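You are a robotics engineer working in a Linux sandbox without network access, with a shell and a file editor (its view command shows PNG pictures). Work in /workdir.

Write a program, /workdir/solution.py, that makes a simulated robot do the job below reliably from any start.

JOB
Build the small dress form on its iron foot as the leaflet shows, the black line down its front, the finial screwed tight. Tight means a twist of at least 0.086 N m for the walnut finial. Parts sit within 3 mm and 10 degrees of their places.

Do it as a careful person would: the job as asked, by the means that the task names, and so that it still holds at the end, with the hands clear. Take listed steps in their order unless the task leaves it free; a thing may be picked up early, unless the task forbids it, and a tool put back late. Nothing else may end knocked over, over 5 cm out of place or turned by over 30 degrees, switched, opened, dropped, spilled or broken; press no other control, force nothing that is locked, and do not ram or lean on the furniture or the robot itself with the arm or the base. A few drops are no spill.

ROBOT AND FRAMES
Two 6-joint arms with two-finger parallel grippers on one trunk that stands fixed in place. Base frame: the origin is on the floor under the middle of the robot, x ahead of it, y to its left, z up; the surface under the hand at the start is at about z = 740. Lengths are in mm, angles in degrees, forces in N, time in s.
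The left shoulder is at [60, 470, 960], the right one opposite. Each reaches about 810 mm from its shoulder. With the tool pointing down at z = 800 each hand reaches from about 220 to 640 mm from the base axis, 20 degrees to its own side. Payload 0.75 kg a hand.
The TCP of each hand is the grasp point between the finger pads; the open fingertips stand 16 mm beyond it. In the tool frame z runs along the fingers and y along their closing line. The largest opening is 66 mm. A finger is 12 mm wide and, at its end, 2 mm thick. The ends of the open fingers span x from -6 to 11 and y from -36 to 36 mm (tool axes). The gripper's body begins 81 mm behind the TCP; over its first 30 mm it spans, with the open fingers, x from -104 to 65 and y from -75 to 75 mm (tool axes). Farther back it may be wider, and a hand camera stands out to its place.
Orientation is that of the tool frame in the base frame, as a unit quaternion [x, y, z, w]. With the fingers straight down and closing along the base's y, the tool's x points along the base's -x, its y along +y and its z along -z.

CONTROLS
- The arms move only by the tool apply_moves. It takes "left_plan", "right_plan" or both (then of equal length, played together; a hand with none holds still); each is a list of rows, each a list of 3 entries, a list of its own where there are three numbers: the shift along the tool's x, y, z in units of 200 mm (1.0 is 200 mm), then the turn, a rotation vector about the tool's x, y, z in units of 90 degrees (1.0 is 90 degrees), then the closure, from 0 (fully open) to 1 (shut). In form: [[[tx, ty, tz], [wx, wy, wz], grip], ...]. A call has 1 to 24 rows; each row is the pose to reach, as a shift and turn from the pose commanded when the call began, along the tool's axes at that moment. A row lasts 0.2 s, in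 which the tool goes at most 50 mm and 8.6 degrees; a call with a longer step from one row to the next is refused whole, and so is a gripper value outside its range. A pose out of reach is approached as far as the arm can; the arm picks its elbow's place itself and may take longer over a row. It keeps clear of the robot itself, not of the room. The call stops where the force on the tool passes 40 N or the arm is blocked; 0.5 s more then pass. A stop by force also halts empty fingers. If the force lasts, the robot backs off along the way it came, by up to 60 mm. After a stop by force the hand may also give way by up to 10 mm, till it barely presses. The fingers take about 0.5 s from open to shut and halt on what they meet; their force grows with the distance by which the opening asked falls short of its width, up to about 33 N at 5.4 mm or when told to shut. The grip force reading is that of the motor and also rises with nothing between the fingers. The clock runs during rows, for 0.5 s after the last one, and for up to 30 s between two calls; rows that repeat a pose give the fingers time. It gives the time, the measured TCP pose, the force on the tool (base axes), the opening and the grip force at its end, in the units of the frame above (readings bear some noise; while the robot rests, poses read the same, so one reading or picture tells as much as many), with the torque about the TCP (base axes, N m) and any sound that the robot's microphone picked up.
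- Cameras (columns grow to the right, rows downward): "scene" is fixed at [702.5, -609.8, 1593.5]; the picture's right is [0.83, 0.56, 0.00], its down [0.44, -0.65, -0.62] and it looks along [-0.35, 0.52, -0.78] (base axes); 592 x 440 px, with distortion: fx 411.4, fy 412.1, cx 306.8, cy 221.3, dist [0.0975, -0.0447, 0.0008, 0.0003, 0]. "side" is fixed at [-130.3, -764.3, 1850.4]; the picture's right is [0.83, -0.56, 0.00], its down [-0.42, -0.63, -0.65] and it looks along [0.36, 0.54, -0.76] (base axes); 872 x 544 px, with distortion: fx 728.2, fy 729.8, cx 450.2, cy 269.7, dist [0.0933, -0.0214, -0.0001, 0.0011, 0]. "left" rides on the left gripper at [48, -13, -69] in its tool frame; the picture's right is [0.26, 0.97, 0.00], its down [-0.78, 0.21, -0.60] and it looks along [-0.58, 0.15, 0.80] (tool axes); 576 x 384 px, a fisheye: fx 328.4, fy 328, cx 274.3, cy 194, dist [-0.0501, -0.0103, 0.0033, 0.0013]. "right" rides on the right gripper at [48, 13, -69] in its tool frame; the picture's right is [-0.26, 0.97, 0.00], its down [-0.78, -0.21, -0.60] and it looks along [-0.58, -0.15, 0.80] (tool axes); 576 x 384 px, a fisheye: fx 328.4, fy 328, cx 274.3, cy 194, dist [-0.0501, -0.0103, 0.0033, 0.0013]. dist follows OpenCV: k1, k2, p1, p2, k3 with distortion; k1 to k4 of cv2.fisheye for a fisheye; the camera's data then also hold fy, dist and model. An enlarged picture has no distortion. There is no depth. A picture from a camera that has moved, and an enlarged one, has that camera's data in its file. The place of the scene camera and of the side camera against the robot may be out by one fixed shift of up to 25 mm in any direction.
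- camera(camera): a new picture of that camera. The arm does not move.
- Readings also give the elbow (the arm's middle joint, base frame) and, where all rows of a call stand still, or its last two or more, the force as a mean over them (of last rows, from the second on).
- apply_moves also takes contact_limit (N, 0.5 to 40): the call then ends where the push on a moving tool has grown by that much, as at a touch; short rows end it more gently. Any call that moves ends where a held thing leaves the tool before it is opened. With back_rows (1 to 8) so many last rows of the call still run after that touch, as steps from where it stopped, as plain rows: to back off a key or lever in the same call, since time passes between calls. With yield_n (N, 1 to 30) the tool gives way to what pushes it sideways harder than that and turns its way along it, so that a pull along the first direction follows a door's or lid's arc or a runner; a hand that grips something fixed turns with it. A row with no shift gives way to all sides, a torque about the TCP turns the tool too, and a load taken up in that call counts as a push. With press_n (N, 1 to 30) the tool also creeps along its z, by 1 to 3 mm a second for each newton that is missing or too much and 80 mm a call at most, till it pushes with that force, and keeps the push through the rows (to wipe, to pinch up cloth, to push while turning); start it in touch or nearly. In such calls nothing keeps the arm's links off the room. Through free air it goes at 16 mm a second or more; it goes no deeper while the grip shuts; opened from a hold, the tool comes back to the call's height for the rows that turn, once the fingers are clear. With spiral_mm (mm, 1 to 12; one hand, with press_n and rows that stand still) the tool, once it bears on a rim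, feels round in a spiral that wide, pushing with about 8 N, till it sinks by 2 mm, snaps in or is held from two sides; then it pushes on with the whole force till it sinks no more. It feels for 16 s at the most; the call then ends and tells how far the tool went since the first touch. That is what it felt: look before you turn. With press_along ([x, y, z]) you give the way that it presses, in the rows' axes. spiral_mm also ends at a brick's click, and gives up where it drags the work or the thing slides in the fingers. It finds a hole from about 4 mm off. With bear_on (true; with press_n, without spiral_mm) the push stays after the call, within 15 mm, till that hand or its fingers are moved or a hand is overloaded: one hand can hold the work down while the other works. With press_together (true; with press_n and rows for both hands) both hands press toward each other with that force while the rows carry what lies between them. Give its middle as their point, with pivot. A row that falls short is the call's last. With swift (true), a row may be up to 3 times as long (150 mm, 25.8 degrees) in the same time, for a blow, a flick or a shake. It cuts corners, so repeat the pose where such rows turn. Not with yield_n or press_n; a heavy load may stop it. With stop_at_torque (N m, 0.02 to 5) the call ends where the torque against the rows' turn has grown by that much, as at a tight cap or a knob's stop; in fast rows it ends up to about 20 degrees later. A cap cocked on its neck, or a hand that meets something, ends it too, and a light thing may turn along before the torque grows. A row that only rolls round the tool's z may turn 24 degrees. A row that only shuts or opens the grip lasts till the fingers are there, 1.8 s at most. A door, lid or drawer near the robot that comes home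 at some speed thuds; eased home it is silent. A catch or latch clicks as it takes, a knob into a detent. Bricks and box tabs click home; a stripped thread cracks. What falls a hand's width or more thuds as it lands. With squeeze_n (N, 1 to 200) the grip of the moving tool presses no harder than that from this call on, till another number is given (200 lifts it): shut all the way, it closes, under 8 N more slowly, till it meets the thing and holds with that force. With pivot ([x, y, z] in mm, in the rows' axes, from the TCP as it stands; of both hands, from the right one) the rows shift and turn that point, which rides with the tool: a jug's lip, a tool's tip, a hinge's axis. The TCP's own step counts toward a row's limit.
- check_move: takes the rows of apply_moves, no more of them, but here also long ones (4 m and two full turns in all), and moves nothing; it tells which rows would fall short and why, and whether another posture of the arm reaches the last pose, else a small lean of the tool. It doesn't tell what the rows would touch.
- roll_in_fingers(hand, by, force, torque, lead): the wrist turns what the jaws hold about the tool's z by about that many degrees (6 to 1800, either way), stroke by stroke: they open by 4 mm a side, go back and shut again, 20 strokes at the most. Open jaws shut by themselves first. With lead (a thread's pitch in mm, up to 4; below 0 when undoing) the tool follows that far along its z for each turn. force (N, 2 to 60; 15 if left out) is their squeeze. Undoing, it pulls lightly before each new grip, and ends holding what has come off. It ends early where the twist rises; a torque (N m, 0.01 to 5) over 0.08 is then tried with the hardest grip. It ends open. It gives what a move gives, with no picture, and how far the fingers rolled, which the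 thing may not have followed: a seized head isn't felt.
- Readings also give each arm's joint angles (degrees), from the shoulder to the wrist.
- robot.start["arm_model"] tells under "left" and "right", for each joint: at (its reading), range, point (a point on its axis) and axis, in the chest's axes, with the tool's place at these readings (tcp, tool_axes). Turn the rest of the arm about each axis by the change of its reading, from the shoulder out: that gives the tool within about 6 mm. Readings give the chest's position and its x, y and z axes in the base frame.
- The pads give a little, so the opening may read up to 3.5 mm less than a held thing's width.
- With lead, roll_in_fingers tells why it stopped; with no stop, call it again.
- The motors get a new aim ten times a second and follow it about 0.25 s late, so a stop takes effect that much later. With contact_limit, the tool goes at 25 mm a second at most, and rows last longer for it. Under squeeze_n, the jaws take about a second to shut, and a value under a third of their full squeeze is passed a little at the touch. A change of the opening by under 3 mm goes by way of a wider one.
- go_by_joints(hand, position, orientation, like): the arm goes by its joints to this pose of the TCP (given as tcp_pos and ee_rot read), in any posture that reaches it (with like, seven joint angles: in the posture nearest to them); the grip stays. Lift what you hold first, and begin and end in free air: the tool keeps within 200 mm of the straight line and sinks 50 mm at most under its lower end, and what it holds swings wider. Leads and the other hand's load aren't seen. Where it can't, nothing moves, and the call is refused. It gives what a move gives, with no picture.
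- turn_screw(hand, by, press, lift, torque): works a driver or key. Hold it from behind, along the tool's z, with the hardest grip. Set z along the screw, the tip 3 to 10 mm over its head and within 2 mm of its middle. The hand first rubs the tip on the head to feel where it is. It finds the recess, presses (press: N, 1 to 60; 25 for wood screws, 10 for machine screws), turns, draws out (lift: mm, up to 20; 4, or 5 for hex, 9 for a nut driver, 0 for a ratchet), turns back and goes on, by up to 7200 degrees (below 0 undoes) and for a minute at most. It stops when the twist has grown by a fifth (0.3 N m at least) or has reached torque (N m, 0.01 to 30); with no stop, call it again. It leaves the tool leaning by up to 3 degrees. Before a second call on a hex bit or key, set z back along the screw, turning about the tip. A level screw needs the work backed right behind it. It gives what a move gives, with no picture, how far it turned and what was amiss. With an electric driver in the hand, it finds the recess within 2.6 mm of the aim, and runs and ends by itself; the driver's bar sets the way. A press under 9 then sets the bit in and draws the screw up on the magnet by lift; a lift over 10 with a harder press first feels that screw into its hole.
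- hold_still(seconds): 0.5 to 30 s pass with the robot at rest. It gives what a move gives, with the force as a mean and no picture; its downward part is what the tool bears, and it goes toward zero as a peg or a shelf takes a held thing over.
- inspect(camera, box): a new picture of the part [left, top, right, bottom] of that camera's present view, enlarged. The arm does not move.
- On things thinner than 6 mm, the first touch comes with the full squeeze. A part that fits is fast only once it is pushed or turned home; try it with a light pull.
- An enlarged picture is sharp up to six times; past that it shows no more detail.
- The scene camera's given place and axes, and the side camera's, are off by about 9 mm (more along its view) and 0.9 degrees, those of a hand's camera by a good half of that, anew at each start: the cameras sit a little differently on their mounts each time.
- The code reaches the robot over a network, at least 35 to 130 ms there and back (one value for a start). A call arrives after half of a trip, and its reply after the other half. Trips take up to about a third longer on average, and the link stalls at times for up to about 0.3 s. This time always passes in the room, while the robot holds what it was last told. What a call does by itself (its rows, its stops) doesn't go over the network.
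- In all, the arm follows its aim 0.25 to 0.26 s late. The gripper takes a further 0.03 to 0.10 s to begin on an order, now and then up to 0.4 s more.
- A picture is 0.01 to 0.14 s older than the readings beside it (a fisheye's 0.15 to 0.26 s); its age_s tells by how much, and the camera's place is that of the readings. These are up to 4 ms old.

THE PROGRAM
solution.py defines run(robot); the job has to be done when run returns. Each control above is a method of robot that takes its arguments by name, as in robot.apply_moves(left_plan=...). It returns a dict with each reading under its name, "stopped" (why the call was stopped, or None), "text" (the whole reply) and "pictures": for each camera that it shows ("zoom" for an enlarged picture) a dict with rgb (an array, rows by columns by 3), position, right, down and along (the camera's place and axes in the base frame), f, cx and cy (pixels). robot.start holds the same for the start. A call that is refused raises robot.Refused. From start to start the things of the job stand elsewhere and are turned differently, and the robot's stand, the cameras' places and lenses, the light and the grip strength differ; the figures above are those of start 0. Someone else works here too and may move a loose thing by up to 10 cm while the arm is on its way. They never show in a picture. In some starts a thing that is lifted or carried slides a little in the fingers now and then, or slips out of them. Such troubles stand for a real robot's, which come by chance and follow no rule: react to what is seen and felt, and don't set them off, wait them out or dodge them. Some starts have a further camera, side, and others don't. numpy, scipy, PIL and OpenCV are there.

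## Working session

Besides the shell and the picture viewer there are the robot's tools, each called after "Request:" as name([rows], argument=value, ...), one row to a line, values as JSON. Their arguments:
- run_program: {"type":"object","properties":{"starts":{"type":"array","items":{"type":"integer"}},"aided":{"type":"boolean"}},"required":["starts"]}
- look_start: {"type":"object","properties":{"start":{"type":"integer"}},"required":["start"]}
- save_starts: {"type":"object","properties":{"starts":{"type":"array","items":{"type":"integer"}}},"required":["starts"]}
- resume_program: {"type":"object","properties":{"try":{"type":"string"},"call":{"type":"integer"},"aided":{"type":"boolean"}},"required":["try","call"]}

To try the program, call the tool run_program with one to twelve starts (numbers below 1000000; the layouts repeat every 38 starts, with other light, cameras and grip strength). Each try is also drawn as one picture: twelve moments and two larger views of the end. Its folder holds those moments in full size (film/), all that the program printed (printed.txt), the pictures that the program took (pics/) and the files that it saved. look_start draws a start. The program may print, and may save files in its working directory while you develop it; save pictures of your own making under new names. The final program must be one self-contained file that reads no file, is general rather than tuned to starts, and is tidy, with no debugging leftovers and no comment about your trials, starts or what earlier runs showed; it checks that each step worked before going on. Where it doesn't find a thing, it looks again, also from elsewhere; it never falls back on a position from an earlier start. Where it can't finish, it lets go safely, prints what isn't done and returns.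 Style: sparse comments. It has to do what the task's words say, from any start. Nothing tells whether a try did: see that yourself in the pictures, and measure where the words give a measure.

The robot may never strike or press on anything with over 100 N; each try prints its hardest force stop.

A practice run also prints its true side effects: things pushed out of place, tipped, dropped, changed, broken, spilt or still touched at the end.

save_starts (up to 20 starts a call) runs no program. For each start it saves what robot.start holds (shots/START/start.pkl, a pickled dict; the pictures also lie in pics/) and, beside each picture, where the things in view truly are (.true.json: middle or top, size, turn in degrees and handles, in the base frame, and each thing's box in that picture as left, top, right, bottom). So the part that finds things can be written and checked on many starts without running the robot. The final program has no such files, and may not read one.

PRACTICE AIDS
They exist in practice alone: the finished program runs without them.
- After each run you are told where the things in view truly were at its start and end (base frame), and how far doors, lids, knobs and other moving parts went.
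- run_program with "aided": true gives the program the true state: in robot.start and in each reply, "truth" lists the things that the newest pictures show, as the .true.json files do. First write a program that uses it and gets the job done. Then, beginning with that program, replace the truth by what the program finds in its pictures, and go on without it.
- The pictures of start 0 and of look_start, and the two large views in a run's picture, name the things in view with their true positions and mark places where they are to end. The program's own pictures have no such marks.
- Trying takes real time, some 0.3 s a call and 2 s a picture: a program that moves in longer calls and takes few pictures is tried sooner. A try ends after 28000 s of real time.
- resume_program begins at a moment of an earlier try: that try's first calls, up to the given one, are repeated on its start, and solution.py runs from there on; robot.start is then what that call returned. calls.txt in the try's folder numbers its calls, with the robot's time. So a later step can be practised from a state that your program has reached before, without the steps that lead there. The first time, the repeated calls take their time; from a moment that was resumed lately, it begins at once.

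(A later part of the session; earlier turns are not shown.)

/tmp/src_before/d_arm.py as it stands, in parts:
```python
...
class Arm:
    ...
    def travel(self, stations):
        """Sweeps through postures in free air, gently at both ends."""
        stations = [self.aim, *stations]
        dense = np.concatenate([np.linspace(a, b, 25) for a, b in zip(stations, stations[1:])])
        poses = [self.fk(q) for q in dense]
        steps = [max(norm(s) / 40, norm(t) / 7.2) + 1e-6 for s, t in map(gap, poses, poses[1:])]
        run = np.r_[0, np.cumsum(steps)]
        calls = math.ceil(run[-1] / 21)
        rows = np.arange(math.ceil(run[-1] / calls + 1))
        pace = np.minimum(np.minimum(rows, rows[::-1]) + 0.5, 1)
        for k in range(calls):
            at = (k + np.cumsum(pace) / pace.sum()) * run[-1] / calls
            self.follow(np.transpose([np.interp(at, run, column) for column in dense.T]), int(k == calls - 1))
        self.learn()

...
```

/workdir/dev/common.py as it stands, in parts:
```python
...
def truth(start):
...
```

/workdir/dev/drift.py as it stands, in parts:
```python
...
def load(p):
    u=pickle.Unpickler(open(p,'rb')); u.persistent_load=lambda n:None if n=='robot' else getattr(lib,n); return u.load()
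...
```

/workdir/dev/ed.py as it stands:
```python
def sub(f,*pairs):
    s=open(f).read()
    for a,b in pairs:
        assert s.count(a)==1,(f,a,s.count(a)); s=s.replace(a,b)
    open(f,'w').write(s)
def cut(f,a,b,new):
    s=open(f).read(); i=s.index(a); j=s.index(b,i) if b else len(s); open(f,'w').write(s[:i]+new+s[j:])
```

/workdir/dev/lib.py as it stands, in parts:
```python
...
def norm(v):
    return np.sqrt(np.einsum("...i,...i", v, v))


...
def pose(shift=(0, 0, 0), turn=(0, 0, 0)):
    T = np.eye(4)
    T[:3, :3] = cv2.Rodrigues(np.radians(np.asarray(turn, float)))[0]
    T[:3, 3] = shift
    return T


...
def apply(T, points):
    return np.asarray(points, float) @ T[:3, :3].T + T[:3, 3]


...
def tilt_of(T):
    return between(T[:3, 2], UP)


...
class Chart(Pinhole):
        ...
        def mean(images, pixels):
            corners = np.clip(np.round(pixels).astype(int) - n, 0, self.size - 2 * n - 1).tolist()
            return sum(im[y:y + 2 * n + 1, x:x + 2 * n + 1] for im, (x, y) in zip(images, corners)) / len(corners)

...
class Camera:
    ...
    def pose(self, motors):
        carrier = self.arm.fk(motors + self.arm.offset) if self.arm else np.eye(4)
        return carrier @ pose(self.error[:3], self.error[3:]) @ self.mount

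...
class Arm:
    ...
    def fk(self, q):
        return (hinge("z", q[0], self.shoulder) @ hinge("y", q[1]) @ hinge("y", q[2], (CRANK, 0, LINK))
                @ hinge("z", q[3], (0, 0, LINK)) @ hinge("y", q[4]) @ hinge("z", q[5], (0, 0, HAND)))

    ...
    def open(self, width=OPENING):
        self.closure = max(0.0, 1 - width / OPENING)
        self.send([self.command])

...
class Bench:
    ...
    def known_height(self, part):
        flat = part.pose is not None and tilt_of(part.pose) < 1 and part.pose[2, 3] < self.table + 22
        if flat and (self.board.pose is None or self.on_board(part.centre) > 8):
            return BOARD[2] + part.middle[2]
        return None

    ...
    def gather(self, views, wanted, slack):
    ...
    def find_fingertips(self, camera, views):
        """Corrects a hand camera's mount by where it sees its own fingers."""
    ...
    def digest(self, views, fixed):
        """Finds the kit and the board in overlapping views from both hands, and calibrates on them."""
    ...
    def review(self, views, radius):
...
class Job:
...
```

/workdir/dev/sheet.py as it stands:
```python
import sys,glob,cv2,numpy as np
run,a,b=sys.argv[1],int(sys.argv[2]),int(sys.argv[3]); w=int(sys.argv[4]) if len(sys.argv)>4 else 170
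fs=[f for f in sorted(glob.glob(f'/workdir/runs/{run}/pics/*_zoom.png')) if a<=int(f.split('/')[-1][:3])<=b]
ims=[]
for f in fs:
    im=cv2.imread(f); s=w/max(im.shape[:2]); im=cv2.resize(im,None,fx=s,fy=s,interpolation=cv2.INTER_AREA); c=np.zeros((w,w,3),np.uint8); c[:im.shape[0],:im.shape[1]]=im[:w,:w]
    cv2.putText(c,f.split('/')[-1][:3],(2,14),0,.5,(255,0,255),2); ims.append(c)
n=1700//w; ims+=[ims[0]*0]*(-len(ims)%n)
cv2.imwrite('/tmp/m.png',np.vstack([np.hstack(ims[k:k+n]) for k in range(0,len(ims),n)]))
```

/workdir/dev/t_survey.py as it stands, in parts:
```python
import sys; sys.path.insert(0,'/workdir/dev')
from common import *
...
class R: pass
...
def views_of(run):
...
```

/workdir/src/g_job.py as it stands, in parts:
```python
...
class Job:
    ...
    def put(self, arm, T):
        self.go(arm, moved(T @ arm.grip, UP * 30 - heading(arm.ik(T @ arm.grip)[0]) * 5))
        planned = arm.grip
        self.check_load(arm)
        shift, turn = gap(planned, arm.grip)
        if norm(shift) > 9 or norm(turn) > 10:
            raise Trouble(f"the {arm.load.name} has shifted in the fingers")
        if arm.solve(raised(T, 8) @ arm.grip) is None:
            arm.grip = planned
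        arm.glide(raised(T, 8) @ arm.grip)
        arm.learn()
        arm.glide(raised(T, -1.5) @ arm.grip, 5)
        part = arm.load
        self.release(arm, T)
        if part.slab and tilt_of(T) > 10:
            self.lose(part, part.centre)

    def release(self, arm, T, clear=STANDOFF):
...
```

View /tmp/m2.png

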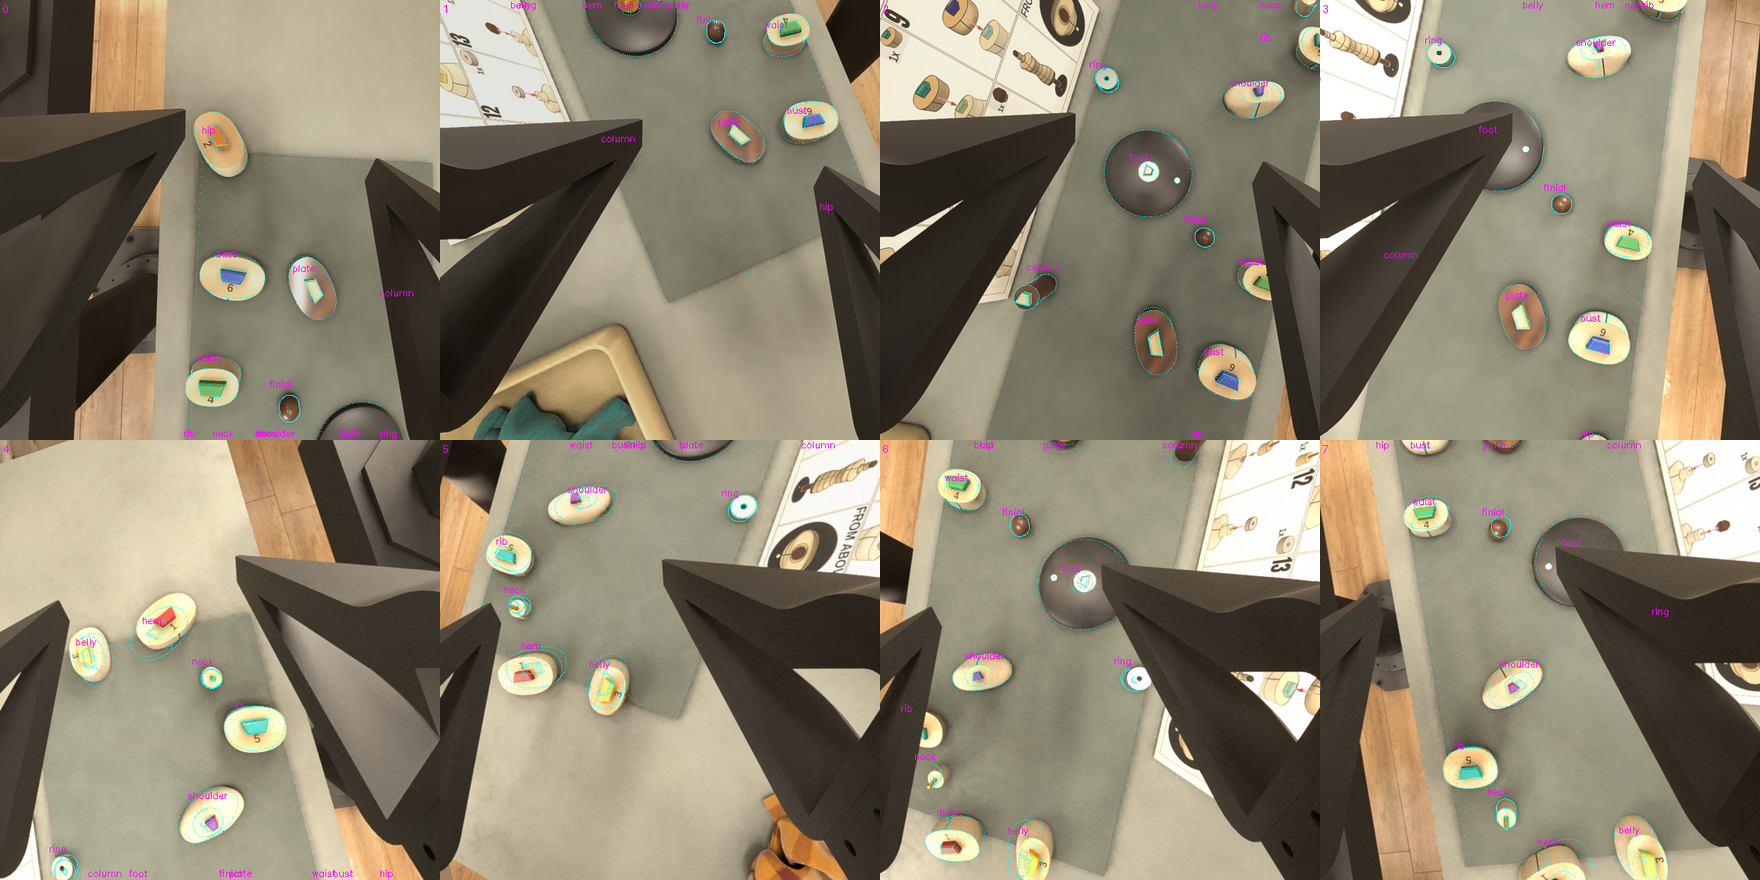

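```bash
cd /workdir && cat > dev/t_cal.py <<'E'
import sys; sys.path.insert(0,'/workdir/dev')
from t_survey import *
lib.trace=lambda *a:0
run=sys.argv[1]
st,j,V=views_of(run); b=j.bench; tr=truth(st)
b.find_leaflet=lambda c:None
cal=b.calibrate
def show():
    for p,trail in b.trails.items():
        t=np.array(tr[p.name]['centre'],float)
        print('  %-8s h%s'%(p.name,b.known_height(p)),*['v%d%s'%([v.motors is m for v in V].index(True),(apply(c.pose(m),s)-t).round().astype(int).tolist()) for c,m,s,d in trail])
def calibrate():
    show(); cal(); print('CAL',*[a.offset for a in j.arms],b.table); show()
b.calibrate=calibrate
print(*[v.motors.round() for v in V],sep='\n')
b.digest(V,[])
E
python3 dev/t_cal.py 034_start36 | tr -d ',' | cut -c1-200
```

```text
[-42.  15.  84.  33. 105.  57.]
[ -9.  39.  44. -39. 111. -77.]
[ -37.   38.   45.  -30.   71. -129.]
[ -43.   15.   82.  -34.   60. -120.]
[ 35.  11.  90. -32. 104. -56.]
[  4.  35.  51.  38. 109.  75.]
[ 29.  49.  25.  40.  98. 107.]
[ 38.   9.  89.  35.  58. 117.]
  plate    h15.5 v0[19 9 -3] v1[-13 5 -6] v2[-26 1 -3] v3[-27 9 -10]
  hip      h21.0 v0[3 -3 -6]
  waist    h21.0 v0[26 0 -8] v1[-7 -1 1] v3[-18 2 7] v6[11 29 16] v7[-3 8 -5]
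  bust     h21.0 v0[19 4 -2] v1[-11 5 5] v2[-26 -2 5] v3[-27 8 -2]
  foot     h19.0 v2[-15 3 -7] v6[9 23 13]
  column   h36.5 v2[-23 9 -15]
  shoulder h21.0 v2[-7 -5 0] v3[-8 4 -11] v4[-3 19 2] v5[19 19 1] v6[5 25 -1] v7[-15 3 -15]
  hem      hNone v4[0 23 -12] v5[9 23 -9] v6[-4 29 -19]
  belly    h21.0 v4[1 21 -11] v5[11 14 -4] v6[-1 22 -16] v7[-27 -1 -24]
  rib      h21.0 v4[-2 14 -3] v5[15 18 -5] v7[-22 3 -18]
CAL [ 0.44  1.17 -0.98  0.08 -1.22  4.53] [-0.15  3.54 -5.79 -3.12  4.86 -1.12] 733.1105787608805
  plate    h15.5 v0[9 1 -11] v1[9 0 -14] v2[10 1 -12] v3[9 1 -11]
  hip      h21.0 v0[5 -2 -9]
  waist    h21.0 v0[9 0 -10] v1[10 -1 -10] v3[12 -1 0] v6[12 0 -9] v7[3 -4 -16]
  bust     h21.0 v0[11 3 -5] v1[10 4 -9] v2[10 3 -11] v3[9 4 -10]
  foot     h19.0 v2[12 0 -10] v6[14 0 -4]
  column   h36.5 v2[10 3 -14]
  shoulder h21.0 v2[14 -3 -10] v3[13 -2 -10] v4[12 -6 -3] v5[8 -8 -10] v6[16 -2 -13] v7[7 -5 -14]
  hem      hNone v4[7 -2 5] v5[11 -5 -11] v6[18 1 -20]
  belly    h21.0 v4[9 -8 3] v5[13 -7 -9] v6[20 -1 -15] v7[9 -2 -12]
  rib      h21.0 v4[11 -9 1] v5[10 -13 -11] v7[6 -10 -16]
  plate    h15.5 v0[9 1 -11] v1[9 0 -14] v2[10 1 -12] v3[9 1 -11]
  hip      hNone v0[5 -2 -9]
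  waist    h21.0 v0[9 0 -10] v1[10 -1 -10] v3[12 -1 0] v6[12 -1 -9] v7[3 -4 -16]
  bust     h21.0 v0[11 3 -5] v1[10 4 -9] v2[10 3 -11] v3[9 4 -10]
  finial   h21.5 v0[10 -3 -12] v1[10 -1 -9] v2[10 0 -14] v3[11 0 -12] v6[11 4 -14] v7[5 1 -26]
  foot     h19.0 v2[12 0 -10] v6[14 0 -4]
  column   h36.5 v2[11 3 -15]
  shoulder h21.0 v2[14 -3 -10] v3[13 -3 -10] v4[12 -6 -3] v5[8 -8 -10] v6[16 -2 -13] v7[7 -5 -14]
  ring     h14.0 v2[13 2 -5] v3[11 2 -6] v4[12 -10 1] v5[8 -7 5]
  hem      hNone v4[7 -2 4] v5[11 -5 -12] v6[17 -1 -22]
  belly    hNone v4[9 -8 3] v5[13 -7 -9] v6[20 -1 -15] v7[9 -3 -12]
  rib      h21.0 v4[11 -8 1] v5[10 -13 -11] v7[6 -10 -15]
  neck     h19.0 v4[9 -5 3] v5[10 -8 -19] v7[7 -5 -21]
CAL [ 0.16  2.18 -1.43  0.19 -1.31  4.53] [-0.68  5.02 -6.13 -2.51  4.39 -1.59] 725.9195763030267
  plate    h15.5 v0[9 -1 -17] v1[8 -1 -21] v2[9 -1 -19] v3[9 0 -17]
  hip      hNone v0[6 -4 -12]
  waist    h21.0 v0[8 -1 -16] v1[8 -2 -16] v3[12 -2 -6] v6[11 -1 -16] v7[4 -3 -23]
  bust     h21.0 v0[10 2 -10] v1[9 3 -15] v2[9 2 -18] v3[9 2 -15]
  finial   h21.5 v0[9 -4 -19] v1[9 -3 -16] v2[8 -1 -22] v3[10 -2 -19] v6[10 4 -23] v7[5 3 -35]
  foot     h19.0 v2[10 -1 -18] v6[13 1 -16]
  column   h36.5 v2[10 1 -22]
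  shoulder h21.0 v2[12 -4 -19] v3[11 -4 -18] v4[11 -5 -11] v5[9 -7 -16] v6[16 -2 -22] v7[7 -4 -23]
  ring     h14.0 v2[11 0 -15] v3[10 0 -14] v4[10 -7 -9] v5[8 -6 -5]
  hem      hNone v4[7 -1 -5] v5[11 -4 -20] v6[17 -1 -31]
  belly    hNone v4[9 -6 -8] v5[13 -6 -18] v6[20 -1 -27] v7[10 -2 -22]
  rib      h21.0 v4[10 -8 -6] v5[10 -12 -17] v7[7 -8 -22]
  neck     h19.0 v4[9 -4 -4] v5[10 -7 -26] v7[8 -4 -28]
```

```bash
cd /workdir && cat > dev/t_cal2.py <<'E'
import sys; sys.path.insert(0,'/workdir/dev')
from t_survey import *
lib.trace=lambda *a:0
run=sys.argv[1]
st,j,V=views_of(run); b=j.bench; tr=truth(st)
b.find_leaflet=lambda c:None
b.digest(V,[]); full=dict(b.trails); H={p:b.known_height(p) for p in full}; b.known_height=H.get
for k in range(4,8):
    b.trails={p:t for p,tt in full.items() if (t:=[x for x in tt if x[1] is not V[k].motors])}
    for a in j.arms: a.offset[:]=0; a.camera.error[:]=0
    b.table=740.; b.calibrate(); print('without',k,*[a.offset for a in j.arms],b.table)
    for i in range(4,8): print('   v%d'%i,*['%s%s'%(p.name[:3],(apply(c.pose(m),s)-tr[p.name]['centre']).round().astype(int).tolist()) for p,t in full.items() for c,m,s,d in t if m is V[i].motors])
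E
python3 dev/t_cal2.py 034_start36 | tr -d ',' | cut -c1-200; head -26 runs/034_start36/calls.txt | tr '\n' ';'; grep -o '"age_s": [0-9.]*' runs/034_start36/pics/0[012]*_zoom.json | tr '\n' ' '
```

```text
without 4 [-0.31  0.27 -0.58  0.27 -0.93  4.49] [ 1.93  4.13 -9.69 -5.43 10.07  2.87] 738.4931879071106
   v4 sho[31 -20 6] rin[33 -50 10] hem[-6 -13 31] bel[-3 -33 29] rib[17 -11 17] nec[7 -10 24]
   v5 sho[2 -5 -2] rin[3 -10 12] hem[-3 -2 1] bel[-1 -8 4] rib[1 -8 -2] nec[-2 -5 -8]
   v6 wai[9 0 -12] fin[7 1 -13] foo[7 -6 2] sho[4 -4 -7] hem[-3 -3 -9] bel[-1 -7 1]
   v7 wai[3 0 -9] fin[4 3 -15] sho[0 -3 -2] bel[-3 -3 8] rib[-3 -6 -4] nec[-3 -2 -7]
without 5 [ 1.61  0.36 -0.63  0.36 -1.01  4.46] [-0.15  4.53 -7.86 -2.79  4.06 -1.67] 737.5554146459439
   v4 sho[23 7 2] rin[22 8 11] hem[23 11 3] bel[25 8 4] rib[23 3 2] nec[23 8 3]
   v5 sho[23 -5 -11] rin[22 -2 9] hem[28 -2 -15] bel[29 -3 -8] rib[25 -10 -15] nec[26 -5 -23]
   v6 wai[20 7 -7] fin[20 13 -11] foo[23 10 0] sho[27 6 -15] hem[30 8 -28] bel[32 9 -19]
   v7 wai[16 9 -7] fin[18 15 -16] sho[21 8 -10] bel[25 11 -10] rib[21 3 -14] nec[23 8 -21]
without 6 [ 0.28  1.18 -1.3  -0.17 -1.15  4.49] [-0.51  1.77 -3.77 -3.42  3.32 -1.74] 733.8379373111364
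   v4 sho[10 -11 -1] rin[9 -9 7] hem[12 -7 6] bel[13 -10 6] rib[11 -15 2] nec[11 -11 4]
   v5 sho[12 -10 -7] rin[12 -10 10] hem[13 -7 -9] bel[15 -10 -4] rib[13 -14 -9] nec[12 -10 -17]
   v6 wai[19 1 -1] fin[18 5 -6] foo[20 0 4] sho[21 -1 -8] hem[21 0 -19] bel[23 -1 -11]
   v7 wai[8 -8 -12] fin[10 -2 -21] sho[11 -9 -12] bel[13 -7 -10] rib[10 -13 -15] nec[11 -9 -21]
without 7 [-1.03 -0.16 -0.34  0.43 -0.76  4.48] [-0.29  0.26  0.02 -1.86  3.12  0.6 ] 741.1862669528739
   v4 sho[-4 -6 -3] rin[-4 -11 1] hem[-11 -2 -5] bel[-9 -8 -6] rib[-7 -8 -2] nec[-8 -4 -2]
   v5 sho[-5 -5 -5] rin[-5 -11 3] hem[-12 -2 -4] bel[-9 -8 -4] rib[-7 -7 -3] nec[-10 -4 -11]
   v6 wai[0 -2 0] fin[-3 0 -9] foo[-1 -7 -1] sho[-4 -6 -2] hem[-11 -4 -5] bel[-8 -8 -4]
   v7 wai[-20 -20 -23] fin[-21 -18 -37] sho[-27 -24 -19] bel[-34 -26 -17] rib[-32 -25 -14] nec[-33 -22 -20]
1 1.8 s go_by_joints;2 3.2 s go_by_joints;3 3.2 s inspect;4 7.4 s apply_moves;5 7.5 s inspect;6 10.7 s apply_moves;7 14.1 s apply_moves;8 14.1 s inspect;9 16.8 s apply_moves;10 16.8 s inspect;11 18.6 s apply_moves;12 18.6 s inspect;13 22.0 s apply_moves;14 25.8 s apply_moves;15 25.8 s inspect;16 29.0 s apply_moves;17 32.4 s apply_moves;18 32.4 s inspect;19 34.8 s apply_moves;20 34.9 s inspect;21 36.7 s apply_moves;22 36.7 s inspect;23 39.9 s apply_moves;24 47.6 s inspect;25 47.8 s inspect;26 57.2 s apply_moves;runs/034_start36/pics/003_zoom.json:"age_s": 0.076 runs/034_start36/pics/006_zoom.json:"age_s": 0.213 runs/034_start36/pics/010_zoom.json:"age_s": 0.187 runs/034_start36/pics/012_zoom.json:"age_s": 0.198 runs/034_start36/pics/014_zoom.json:"age_s": 0.195 runs/034_start36/pics/018_zoom.json:"age_s": 0.259 runs/034_start36/pics/022_zoom.json:"age_s": 0.25 runs/034_start36/pics/025_zoom.json:"age_s": 0.231 runs/034_start36/pics/027_zoom.json:"age_s":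 0.252 
```

```bash
cd /workdir && cat > dev/t_still.py <<'E'
import sys; sys.path.insert(0,'/workdir/dev')
from t_survey import *
allv=[]
for d in sys.argv[1:]:
    if not os.path.exists(d+'/moves.pkl') or not os.path.exists(d+'/pics/003_zoom.json'): continue
    r=R(); r.start=pickle.load(open(d+'/start.pkl','rb')); j=Job(r)
    M=pickle.load(open(d+'/moves.pkl','rb')); moves={m['c']:(m,p) for p,m in zip(M,M[1:])}
    calls=[int(l.split()[0]) for l in open(d+'/calls.txt') if 'inspect' in l]; fs=sorted(glob.glob(d+'/pics/*_zoom.json'),key=lambda f:int(f.split('/')[-1].split('_')[0]))
    if len(calls)!=len(fs): print(d,len(calls),len(fs)); continue
    for c,f in zip(calls,fs):
        if c-1 in moves:
            m,p=moves[c-1]; a=j.arms[m['side']=='right']; e=norm((a.fk(m['motors'])@a.camera.mount)[:3,3]-json.load(open(f))['position'])
            if e<80:
                allv.append(e)
                if e>.5: print(d[5:],c,'%.1f'%e,'rows',m['n'],(m['motors']-p['motors']).round(),m['motors'].round(),(m['command']-m['motors']).round(1),m['who'][-5:-3])
print(len(allv),np.percentile(allv,[50,90,99,100]))
E
python3 dev/t_still.py runs/032_* runs/025_* runs/024_* runs/028_* | cut -c1-200 | tail -40; python3 - <<'E'
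import json
for n in ('025','027'):
    print(json.load(open(f'/workdir/runs/034_start36/pics/{n}_zoom.json')))
E
```

```text
028_start27 212 1.2 rows 3 [ 0.  1.  1.  0. -2.  0.] [-31.  19.  84.   0.  77.  84.] [-0.2 -0.6 -0.1 -0.2 -0.1  0.3] ['step', 'mount']
028_start27 216 1.4 rows 9 [ 0.  1.  0.  0. -0.  0.] [-31.  21.  86.   1.  74.  84.] [ 0.1 -0.4 -0.7 -0.1  0.2  0. ] ['step', 'mount']
028_start27 223 1.5 rows 1 [ 0. -0. -0. -0. -0.  0.] [-31.  20.  79.   1.  81.  84.] [-0.  -1.9 -0.5  0.1  0.3  0.2] ['work', 'step']
028_start27 226 0.5 rows 14 [ 57.  49.  -4. -13. -48.  -1.] [ 56.  23. 105. -13.  49.  61.] [ 0.1 -0.4 -0.9 -0.2 -0.3  0.1] ['pick', 'close_on']
028_start27 232 0.7 rows 7 [  2.  28. -52.   7.  21. -30.] [56. 54. 53. -6. 66. 32.] [ 0.4 -0.3 -1.4 -0.1  0.1 -0.2] ['carry', 'put']
028_start27 248 1.1 rows 4 [ 0.  1.  2. -0. -2.  0.] [-31.  18.  82.   0.  81.  84.] [ 0.4 -0.5  0.1 -0.2 -0.3  0.7] ['step', 'mount']
028_start27 252 1.1 rows 9 [ 0.  1.  0. -0. -0. -0.] [-31.  19.  83.   0.  78.  84.] [ 0.1 -0.5 -0.3  0.1 -0.1  0.2] ['step', 'mount']
028_start27 259 1.2 rows 1 [ 0. -0. -0. -0. -0. -0.] [-31.  19.  76.   1.  86.  84.] [-0.  -1.7 -0.5 -0.  -0.1  0. ] ['work', 'step']
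028_start27 268 0.9 rows 3 [ 0.  0.  1.  0. -2. -0.] [-30.  17.  79.   0.  84. -95.] [ 0.5 -0.4 -0.4 -0.2  0.2 -0.2] ['step', 'mount']
028_start27 272 0.7 rows 9 [-0.  1. -0.  0. -0. -0.] [-30.  18.  80.  -0.  82. -95.] [ 0.2 -0.3 -0.7 -0.1  0.3  0.1] ['step', 'mount']
028_start27 279 1.1 rows 1 [-0.  0. -0.  0.  0. -0.] [-30.  19.  72.  -0.  90. -95.] [ 0.4 -1.9 -0.7 -0.2 -0.1  0. ] ['work', 'step']
028_start27 282 0.8 rows 18 [ -6.  16.  29. -19. -52.  74.] [-44.  50.  63. -32.  42.  58.] [-0.1 -0.3 -0.8 -0.3  0.3  0.4] ['pick', 'close_on']
028_start27 295 0.5 rows 9 [ 10.  23. -54. -49.  52.  49.] [-51.  54.  45.   0.  82. -29.] [ 0.3 -0.1 -1.7 -0.2  0.5  0.3] ['pick', 'close_on']
028_start27 303 1.0 rows 3 [ 0.  0.  2. -0. -2.  0.] [-30.  18.  69.   0.  93. -95.] [ 0.1 -0.4 -0.3 -0.1 -0.   0.2] ['step', 'mount']
028_start27 307 0.7 rows 9 [-0.  1.  0.  0. -0. -0.] [-30.  19.  71.   1.  91. -95.] [-0.1 -0.2 -1.  -0.1  0.1  0.1] ['step', 'mount']
028_start27 314 0.8 rows 1 [-0.  0. -0.  0.  0. -0.] [-30.  22.  60.   1. 100. -95.] [-0.1 -0.7 -0.4 -0.1 -0.2 -0. ] ['work', 'step']
028_start27 317 0.9 rows 18 [ 35.  80. -47.  23. -68.  24.] [ 34.  54.  62.  24.  29. -35.] [-0.  -0.5 -0.9  0.8 -0.7 -1.2] ['pick', 'close_on']
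028_start27 325 1.0 rows 8 [ 10. -22.  44.  44.  -4. -64.] [ 45.  41.  89.  63.  30. -92.] [ 0.1 -1.9 -0.2  0.8  0.3 -0.8] ['carry', 'put']
028_start27 342 0.5 rows 20 [  80.   23.   25.  117.  -16. -112.] [  36.   65.   67.  118.   80. -127.] [ 0.4 -0.5 -1.   0.9 -0.1 -0.1] ['mount', 'find_socket']
028_start27 347 1.1 rows 4 [ 0. -1.  4.  0. -3.  0.] [ -30.   17.   69.    0.   94. -134.] [-0.  -1.6 -0.1 -0.1 -0.1  0.3] ['step', 'mount']
028_start27 351 1.3 rows 9 [-0.  1. -0.  0. -0. -0.] [ -30.   19.   70.    1.   92. -134.] [-0.1 -0.3 -0.5 -0.1  0.1 -0.3] ['step', 'mount']
028_start27 358 0.9 rows 1 [-0.  0. -1.  0.  1. -0.] [ -31.   21.   59.    1.  101. -134.] [-0.  -0.5 -0.7  0.  -0.1  0.3] ['work', 'step']
028_start27 361 0.7 rows 11 [ 10.  43.  15.  37. -52.  -7.] [  9.  16. 124.  37.  45. -66.] [ 0.5 -0.  -0.1  0.3 -0.2 -0.1] ['pick', 'close_on']
028_start27 368 2.1 rows 14 [ 22.  21. -43. -22.  21. -44.] [  54.   60.   43.    1.   80. -152.] [ 0.2 -0.7 -0.9 -0.2 -0.3 -0.5] ['carry', 'put']
028_start27 377 0.7 rows 13 [-17.  35.  -8.  -0. -26.  20.] [-54.  57.  44.   0.  80.   1.] [ 0.  -0.5 -0.6  0.   0.1  0.4] ['pick', 'close_on']
028_start27 396 0.6 rows 1 [-0.  0. -0.  0. -0. -0.] [-30.  21.  56.   0. 103.   2.] [ 0.2 -0.8 -0.1 -0.1 -0.2 -0. ] ['work', 'step']
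028_start27 399 1.1 rows 13 [ -7.  13.  34.   4. -42.   3.] [-55.  43.  73.  22.  74.  64.] [-0.2 -0.5 -0.2 -0.  -0.  -0.5] ['pick', 'close_on']
028_start27 408 1.6 rows 4 [ -4.   7. -14.   0.   3.  11.] [-57.  50.  63.  23.  71.  75.] [-0.2 -0.7 -0.3  0.2 -0.3  0.2] ['carry', 'put']
028_start27 415 0.8 rows 11 [ 11.  -3.   3. -22.  -4. -41.] [-48.  46.  62.   0.  71.  33.] [ 0.2 -2.3  0.  -0.2 -0.1 -0.1] ['pick', 'close_on']
028_start27 425 1.0 rows 4 [-0. -1.  5.  0. -3. -0.] [-30.  19.  61.   1. 100.  33.] [ 0.3 -1.9  0.2 -0.3 -0.3  0.2] ['step', 'mount']
028_start27 443 1.3 rows 5 [   0.   -0.    0.   -0.    0. -104.] [ -30.   19.   64.    0.   97. -160.] [ 0.1 -1.3 -0.4 -0.  -0.1 -0.5] ['start_thread', 'screw']
028_start27 453 1.4 rows 7 [   0.    0.   -0.   -0.    0. -145.] [ -30.   18.   66.    1.   96. -159.] [ 0.1 -1.2 -0.4 -0.1 -0.1 -0.8] ['start_thread', 'screw']
028_start27 463 1.0 rows 7 [  -0.   -0.    0.    0.   -1. -145.] [ -30.   18.   66.    1.   96. -159.] [ 0.1 -1.  -0.5 -0.2  0.3 -0.7] ['start_thread', 'screw']
028_start27 472 1.4 rows 7 [   0.    0.   -0.   -0.   -0. -145.] [ -30.   18.   66.    1.   96. -159.] [-0.  -1.2 -0.4  0.1 -0.1 -0.8] ['start_thread', 'screw']
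028_start27 481 1.3 rows 7 [   0.   -0.    0.   -0.   -0. -145.] [ -30.   18.   66.    1.   96. -159.] [ 0.1 -1.1 -0.4 -0.1 -0.2 -0.7] ['start_thread', 'screw']
028_start27 491 1.3 rows 7 [   0.    0.    0.   -0.   -0. -145.] [ -30.   18.   66.    1.   96. -159.] [ 0.1 -1.1 -0.2 -0.1 -0.1 -0.8] ['start_thread', 'screw']
028_start27 500 1.1 rows 7 [   0.    0.    0.    0.    0. -145.] [ -30.   18.   66.    1.   96. -159.] [ 0.1 -1.  -0.5 -0.2 -0.2 -0.9] ['start_thread', 'screw']
028_start27 510 1.3 rows 7 [   0.    0.   -0.   -0.    0. -145.] [ -30.   18.   67.    0.   95. -159.] [ 0.1 -1.  -0.5 -0.1 -0.1 -0.8] ['start_thread', 'screw']
028_start27 534 1.0 rows 1 [-0. -0.  0.  0. -0.  1.] [ -30.   18.   67.    0.   94. -114.] [ 0.   0.  -0.2 -0.  -0.1  0.5] ['mount', 'start_thread']
2949 [1.15 2.03 2.76 3.35]
{'position': [511.5, -83.2, 1122.7], 'right': [0.972, 0.1566, -0.1754], 'down': [0.1533, -0.9877, -0.0322], 'along': [-0.1783, 0.0044, -0.9839], 'f': 345.5, 'cx': 177.1, 'cy': 263.3, 'age_s': 0.231}
{'position': [392.1, -103.0, 1137.3], 'right': [0.9612, -0.2278, -0.1557], 'down': [-0.2383, -0.9697, -0.0522], 'along': [-0.1391, 0.0873, -0.9864], 'f': 373.0, 'cx': 186.8, 'cy': 248.6, 'age_s': 0.252}
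```

```bash
cd /workdir && python3 - <<'E'
import sys; sys.path.insert(0,'dev')
from ed import *
sub('src/d_arm.py',("""        run = np.r_[0, np.cumsum(steps)]
""","""        run = np.r_[0, np.cumsum(np.maximum(steps, np.abs(np.diff(dense, axis=0))[:, :3].max(1) / 7.2))]
"""))
sub('src/g_job.py',("""        self.release(arm, T)
        if part.slab""","""        self.release(arm, T)
        part.last_seen = None
        if part.slab"""))
E
python3 - <<'E'
import pickle,glob,numpy as np
np.set_printoptions(precision=1,suppress=True,linewidth=200)
o=[]
for f in glob.glob('/workdir/runs/0[23]*/moves.pkl'):
    try: M=pickle.load(open(f,'rb'))
    except Exception: continue
    for p,m in zip(M,M[1:]):
        if p['side']==m['side'] and m['n']>2 and 'travel' in m['who']: o.append((abs(m['command']-p['command'])[2]/m['n'],f[14:26],m['c'],m['n'],m['command']-p['command'],m['command']-m['motors']))
o.sort(key=lambda x:-x[0])
for x in o[:14]: print('%.1f'%x[0],*x[1:])
E
python3 dev/sheet.py 034_start31 30 215
```

```text
11.6 020_start4/m 11 6 [ -8.9 -42.5  69.4   4.5 -39.9  -9.5] [-0.3 -2.1  0.8 -0.2 -0.6 -0.2]
11.2 025_start91/ 11 6 [ -8.9 -42.   67.3   4.5 -39.7  -9.7] [-0.3 -1.5 -0.4 -0.2 -0.  -0.3]
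11.2 024_start81/ 22 6 [  8.9 -41.7  67.1  -4.6 -40.    9.5] [ 0.4 -1.5 -0.2  0.  -0.3  0.6]
10.9 032_start20/ 21 6 [  8.8 -41.2  65.5  -4.4 -38.8  10.5] [ 0.1 -1.6 -0.1  0.1 -0.3  0.3]
10.9 028_start20/ 21 6 [  8.8 -41.4  65.4  -4.4 -38.7  10.5] [ 0.2 -1.6 -0.1  0.  -0.2  0.2]
10.4 025_start93/ 11 6 [ -8.9 -39.7  62.4   4.1 -37.7 -11.3] [-0.1 -1.6 -0.2 -0.3  0.1 -0.2]
10.3 020_start52/ 11 6 [ -8.7 -39.6  61.7   3.9 -37.1 -11.7] [-0.2 -1.9  0.7 -0.3 -0.5 -0. ]
10.1 025_start92/ 11 6 [ -8.8 -39.   60.6   4.  -36.8 -12. ] [-0.4 -1.7 -0.3  0.4  0.1 -1.1]
9.7 020_start15/ 11 6 [ -8.8 -37.9  58.5   3.8 -36.1 -12.6] [-0.7 -1.6 -0.5  0.3 -0.2 -1. ]
9.5 020_start38/ 21 6 [  8.9 -37.2  57.1  -3.7 -36.   12.8] [ 0.6 -1.3 -0.6 -0.  -0.2  0.7]
9.5 020_start49/ 22 6 [  8.5 -37.3  56.9  -3.5 -35.3  12.9] [ 0.2 -1.5 -0.1  0.3 -0.2  0.1]
9.4 025_start90/ 11 6 [ -8.7 -37.2  56.4   3.6 -34.9 -13.3] [-0.2 -1.3  0.1 -0.6 -0.4  0.3]
9.3 024_start87/ 22 6 [  8.4 -37.   55.7  -3.4 -34.4  13.6] [ 0.6 -1.3 -0.4  0.1 -0.3  0.8]
9.2 025_start76/ 22 6 [  8.6 -36.7  55.1  -3.3 -34.4  13.7] [ 0.5 -1.4 -0.4  0.  -0.1  0.6]
```

View /tmp/m.png

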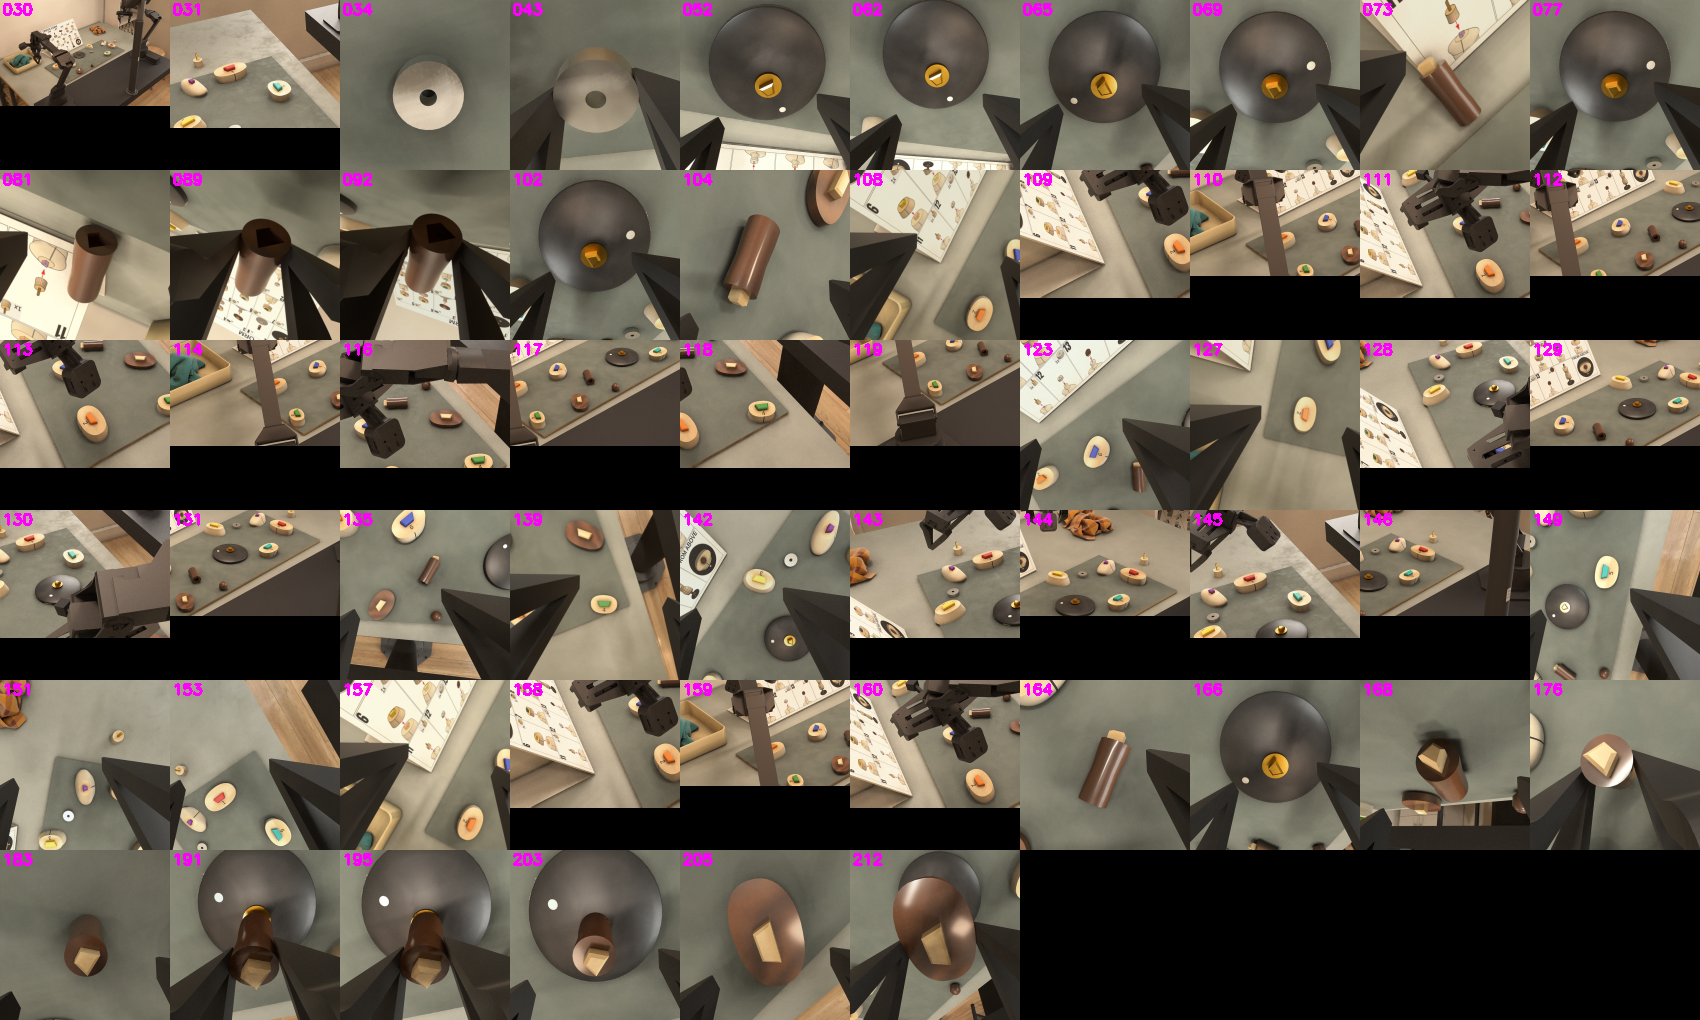

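```bash
cd /workdir && python3 - <<'E'
import sys; sys.path.insert(0,'dev')
from ed import *
sub('src/g_job.py',("if part.slab and tilt_of(T) > 10:","if tilt_of(T) > 10:"))
E
cat > dev/t_cal3.py <<'E'
import sys; sys.path.insert(0,'/workdir/dev')
from t_survey import *
lib.trace=lambda *a:0
for run in sys.argv[1:]:
    st,j,V=views_of(run); b=j.bench
    ages=[json.load(open(f))['age_s'] for f in sorted(glob.glob(f'/workdir/runs/{run}/pics/0*_zoom.json'))[1:9]]
    for a in j.arms: b.find_fingertips(a.camera,[v for v in V if v.camera is a.camera])
    b.gather(V,[p for p in b.kit if p.radius>33],15); b.review(V,55)
    full=dict(b.trails); H={p:b.known_height(p) for p in full}; b.known_height=H.get
    for k in (3,7):
        b.trails={p:t for p,tt in full.items() if (t:=[x for x in tt if x[1] is not V[k].motors])}
        for a in j.arms: a.offset[:]=0; a.camera.error[:]=0
        b.table=740.; b.calibrate()
        r=[apply(c.pose(m),s)-np.mean([apply(c2.pose(m2),s2) for c2,m2,s2,_ in b.trails[p]],0) for p,t in full.items() for c,m,s,d in t if m is V[k].motors and p in b.trails]
        print(run,k,'elbow move %.0f age %.2f'%(V[k].motors[2]-V[k-1].motors[2],ages[k]),np.median(r,0),flush=True)
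E
(python3 dev/t_cal3.py 025_start91 024_start81 032_start20 025_start93 034_start36 > /tmp/c1 & python3 dev/t_cal3.py 025_start92 025_start90 024_start87 025_start76 034_start37 > /tmp/c2; wait); cat /tmp/c1 /tmp/c2 | sort -k5 -n
```

```text
034_start37 3 elbow move 33 age 0.24 [-0.    0.67  1.76]
024_start81 3 elbow move 34 age 0.18 [-0.31  0.08  0.96]
025_start91 7 elbow move 37 age 0.17 [-1.07 -0.81  2.09]
032_start20 3 elbow move 37 age 0.23 [ 0.85  0.11 -2.74]
034_start36 3 elbow move 37 age 0.20 [0.4  1.74 0.37]
025_start92 7 elbow move 38 age 0.17 [-0.15 -0.61  2.62]
025_start93 7 elbow move 38 age 0.18 [-1.01  0.27  0.31]
025_start76 3 elbow move 44 age 0.21 [0.46 0.5  2.  ]
024_start87 3 elbow move 47 age 0.19 [-0.29  1.18 -2.43]
025_start90 7 elbow move 47 age 0.23 [-0.54  0.01  1.03]
025_start76 7 elbow move 55 age 0.20 [ 0.2  -0.04 -1.23]
025_start90 3 elbow move 56 age 0.22 [ 1.95 -0.9   2.91]
024_start87 7 elbow move 58 age 0.18 [ 0.2  -0.68 -0.09]
025_start92 3 elbow move 61 age 0.21 [-1.09  1.22 -5.32]
025_start93 3 elbow move 62 age 0.23 [0.33 0.57 0.89]
034_start36 7 elbow move 65 age 0.25 [-23.59 -17.79 -13.19]
025_start91 3 elbow move 66 age 0.18 [-0.53  1.37  0.83]
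024_start81 7 elbow move 67 age 0.17 [-1.57 -1.75 -1.06]
032_start20 7 elbow move 67 age 0.23 [-0.46  1.04  0.85]
034_start37 7 elbow move 70 age 0.24 [-1.7  -1.82 -1.15]
```

```bash
cd /workdir && python3 - <<'E'
import sys; sys.path.insert(0,'dev')
from ed import *
sub('src/d_arm.py',("int(k == calls - 1))","2 * (k == calls - 1))"))
E
grep -n "calibrate()" src/*.py; cat > dev/t_cal4.py <<'E'
import sys; sys.path.insert(0,'/workdir/dev')
from t_survey import *
lib.trace=lambda *a:0
for run in sys.argv[1:]:
    st,j,V=views_of(os.path.basename(run)); b=j.bench
    for a in j.arms: b.find_fingertips(a.camera,[v for v in V if v.camera is a.camera])
    b.gather(V,[p for p in b.kit if p.radius>33],15)
    def stop(): raise StopIteration
    b.calibrate=stop
    try: b.review(V,55)
    except StopIteration: pass
    del b.calibrate
    for a in j.arms: a.robot=a.camera.robot=a.camera.lens=None
    pickle.dump((b,[v.motors for v in V]),open('/tmp/cal_%s.pkl'%os.path.basename(run),'wb'))
E
(timeout 500 python3 dev/t_cal4.py runs/034_* runs/032_start{20,65} & timeout 500 python3 dev/t_cal4.py runs/025_start{8,9}*; wait); ls /tmp/cal_* | wc -l
```

```text
src/e_bench.py:233:        self.calibrate()
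20
```

```bash
cd /workdir && ls && ls src dev && wc -l src/*.py && cat dev/mock.sh
```

```text
__pycache__
dev
pics
runs
shots
solution.py
src
start0
dev:
a_geom.py
base0.py
build.py
common.py
drift.py
e1.py
e2.py
e3.py
ed.py
final_a.py
final_b.py
finials.py
hooks.py
kin.py
lg.sh
lib.py
lint.py
mock.sh
mont.py
mounts013.pkl
mv.py
mv2.py
sf.pkl
shapefit.py
sheet.py
slips.py
stats.sh
t_cal.py
t_cal2.py
t_cal3.py
t_cal4.py
t_cover.py
t_edge.py
t_foot.py
t_look.py
t_mock.py
t_one.py
t_one2.py
t_plan.py
t_replay.py
t_rescan.py
t_scan.py
t_still.py
t_survey.py
t_tips.py
t_tips2.py
t_tips3.py
t_weak.py
t_weak2.py
truths.py
w.py
x1.py
x10.py
x2.py
x3.py
x4.py
x5.py
x6.py
x7.py
x8.py
x9.py

src:
a_geom.py
b_parts.py
c_vision.py
d_arm.py
e_bench.py
f_plan.py
g_job.py
   181 src/a_geom.py
   126 src/b_parts.py
   253 src/c_vision.py
   180 src/d_arm.py
   310 src/e_bench.py
   390 src/f_plan.py
   588 src/g_job.py
  2028 total
#!/bin/bash
# usage: mock.sh first last [flags]
a=$1; b=$2; shift 2; m=$(( (a+b)/2 ))
timeout 550 python3 /workdir/dev/t_mock.py "$@" $(seq $a $m) > /tmp/a.txt 2>&1 &
timeout 550 python3 /workdir/dev/t_mock.py "$@" $(seq $((m+1)) $b) > /tmp/b.txt 2>&1; wait
cat /tmp/a.txt /tmp/b.txt | cut -c1-260
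```

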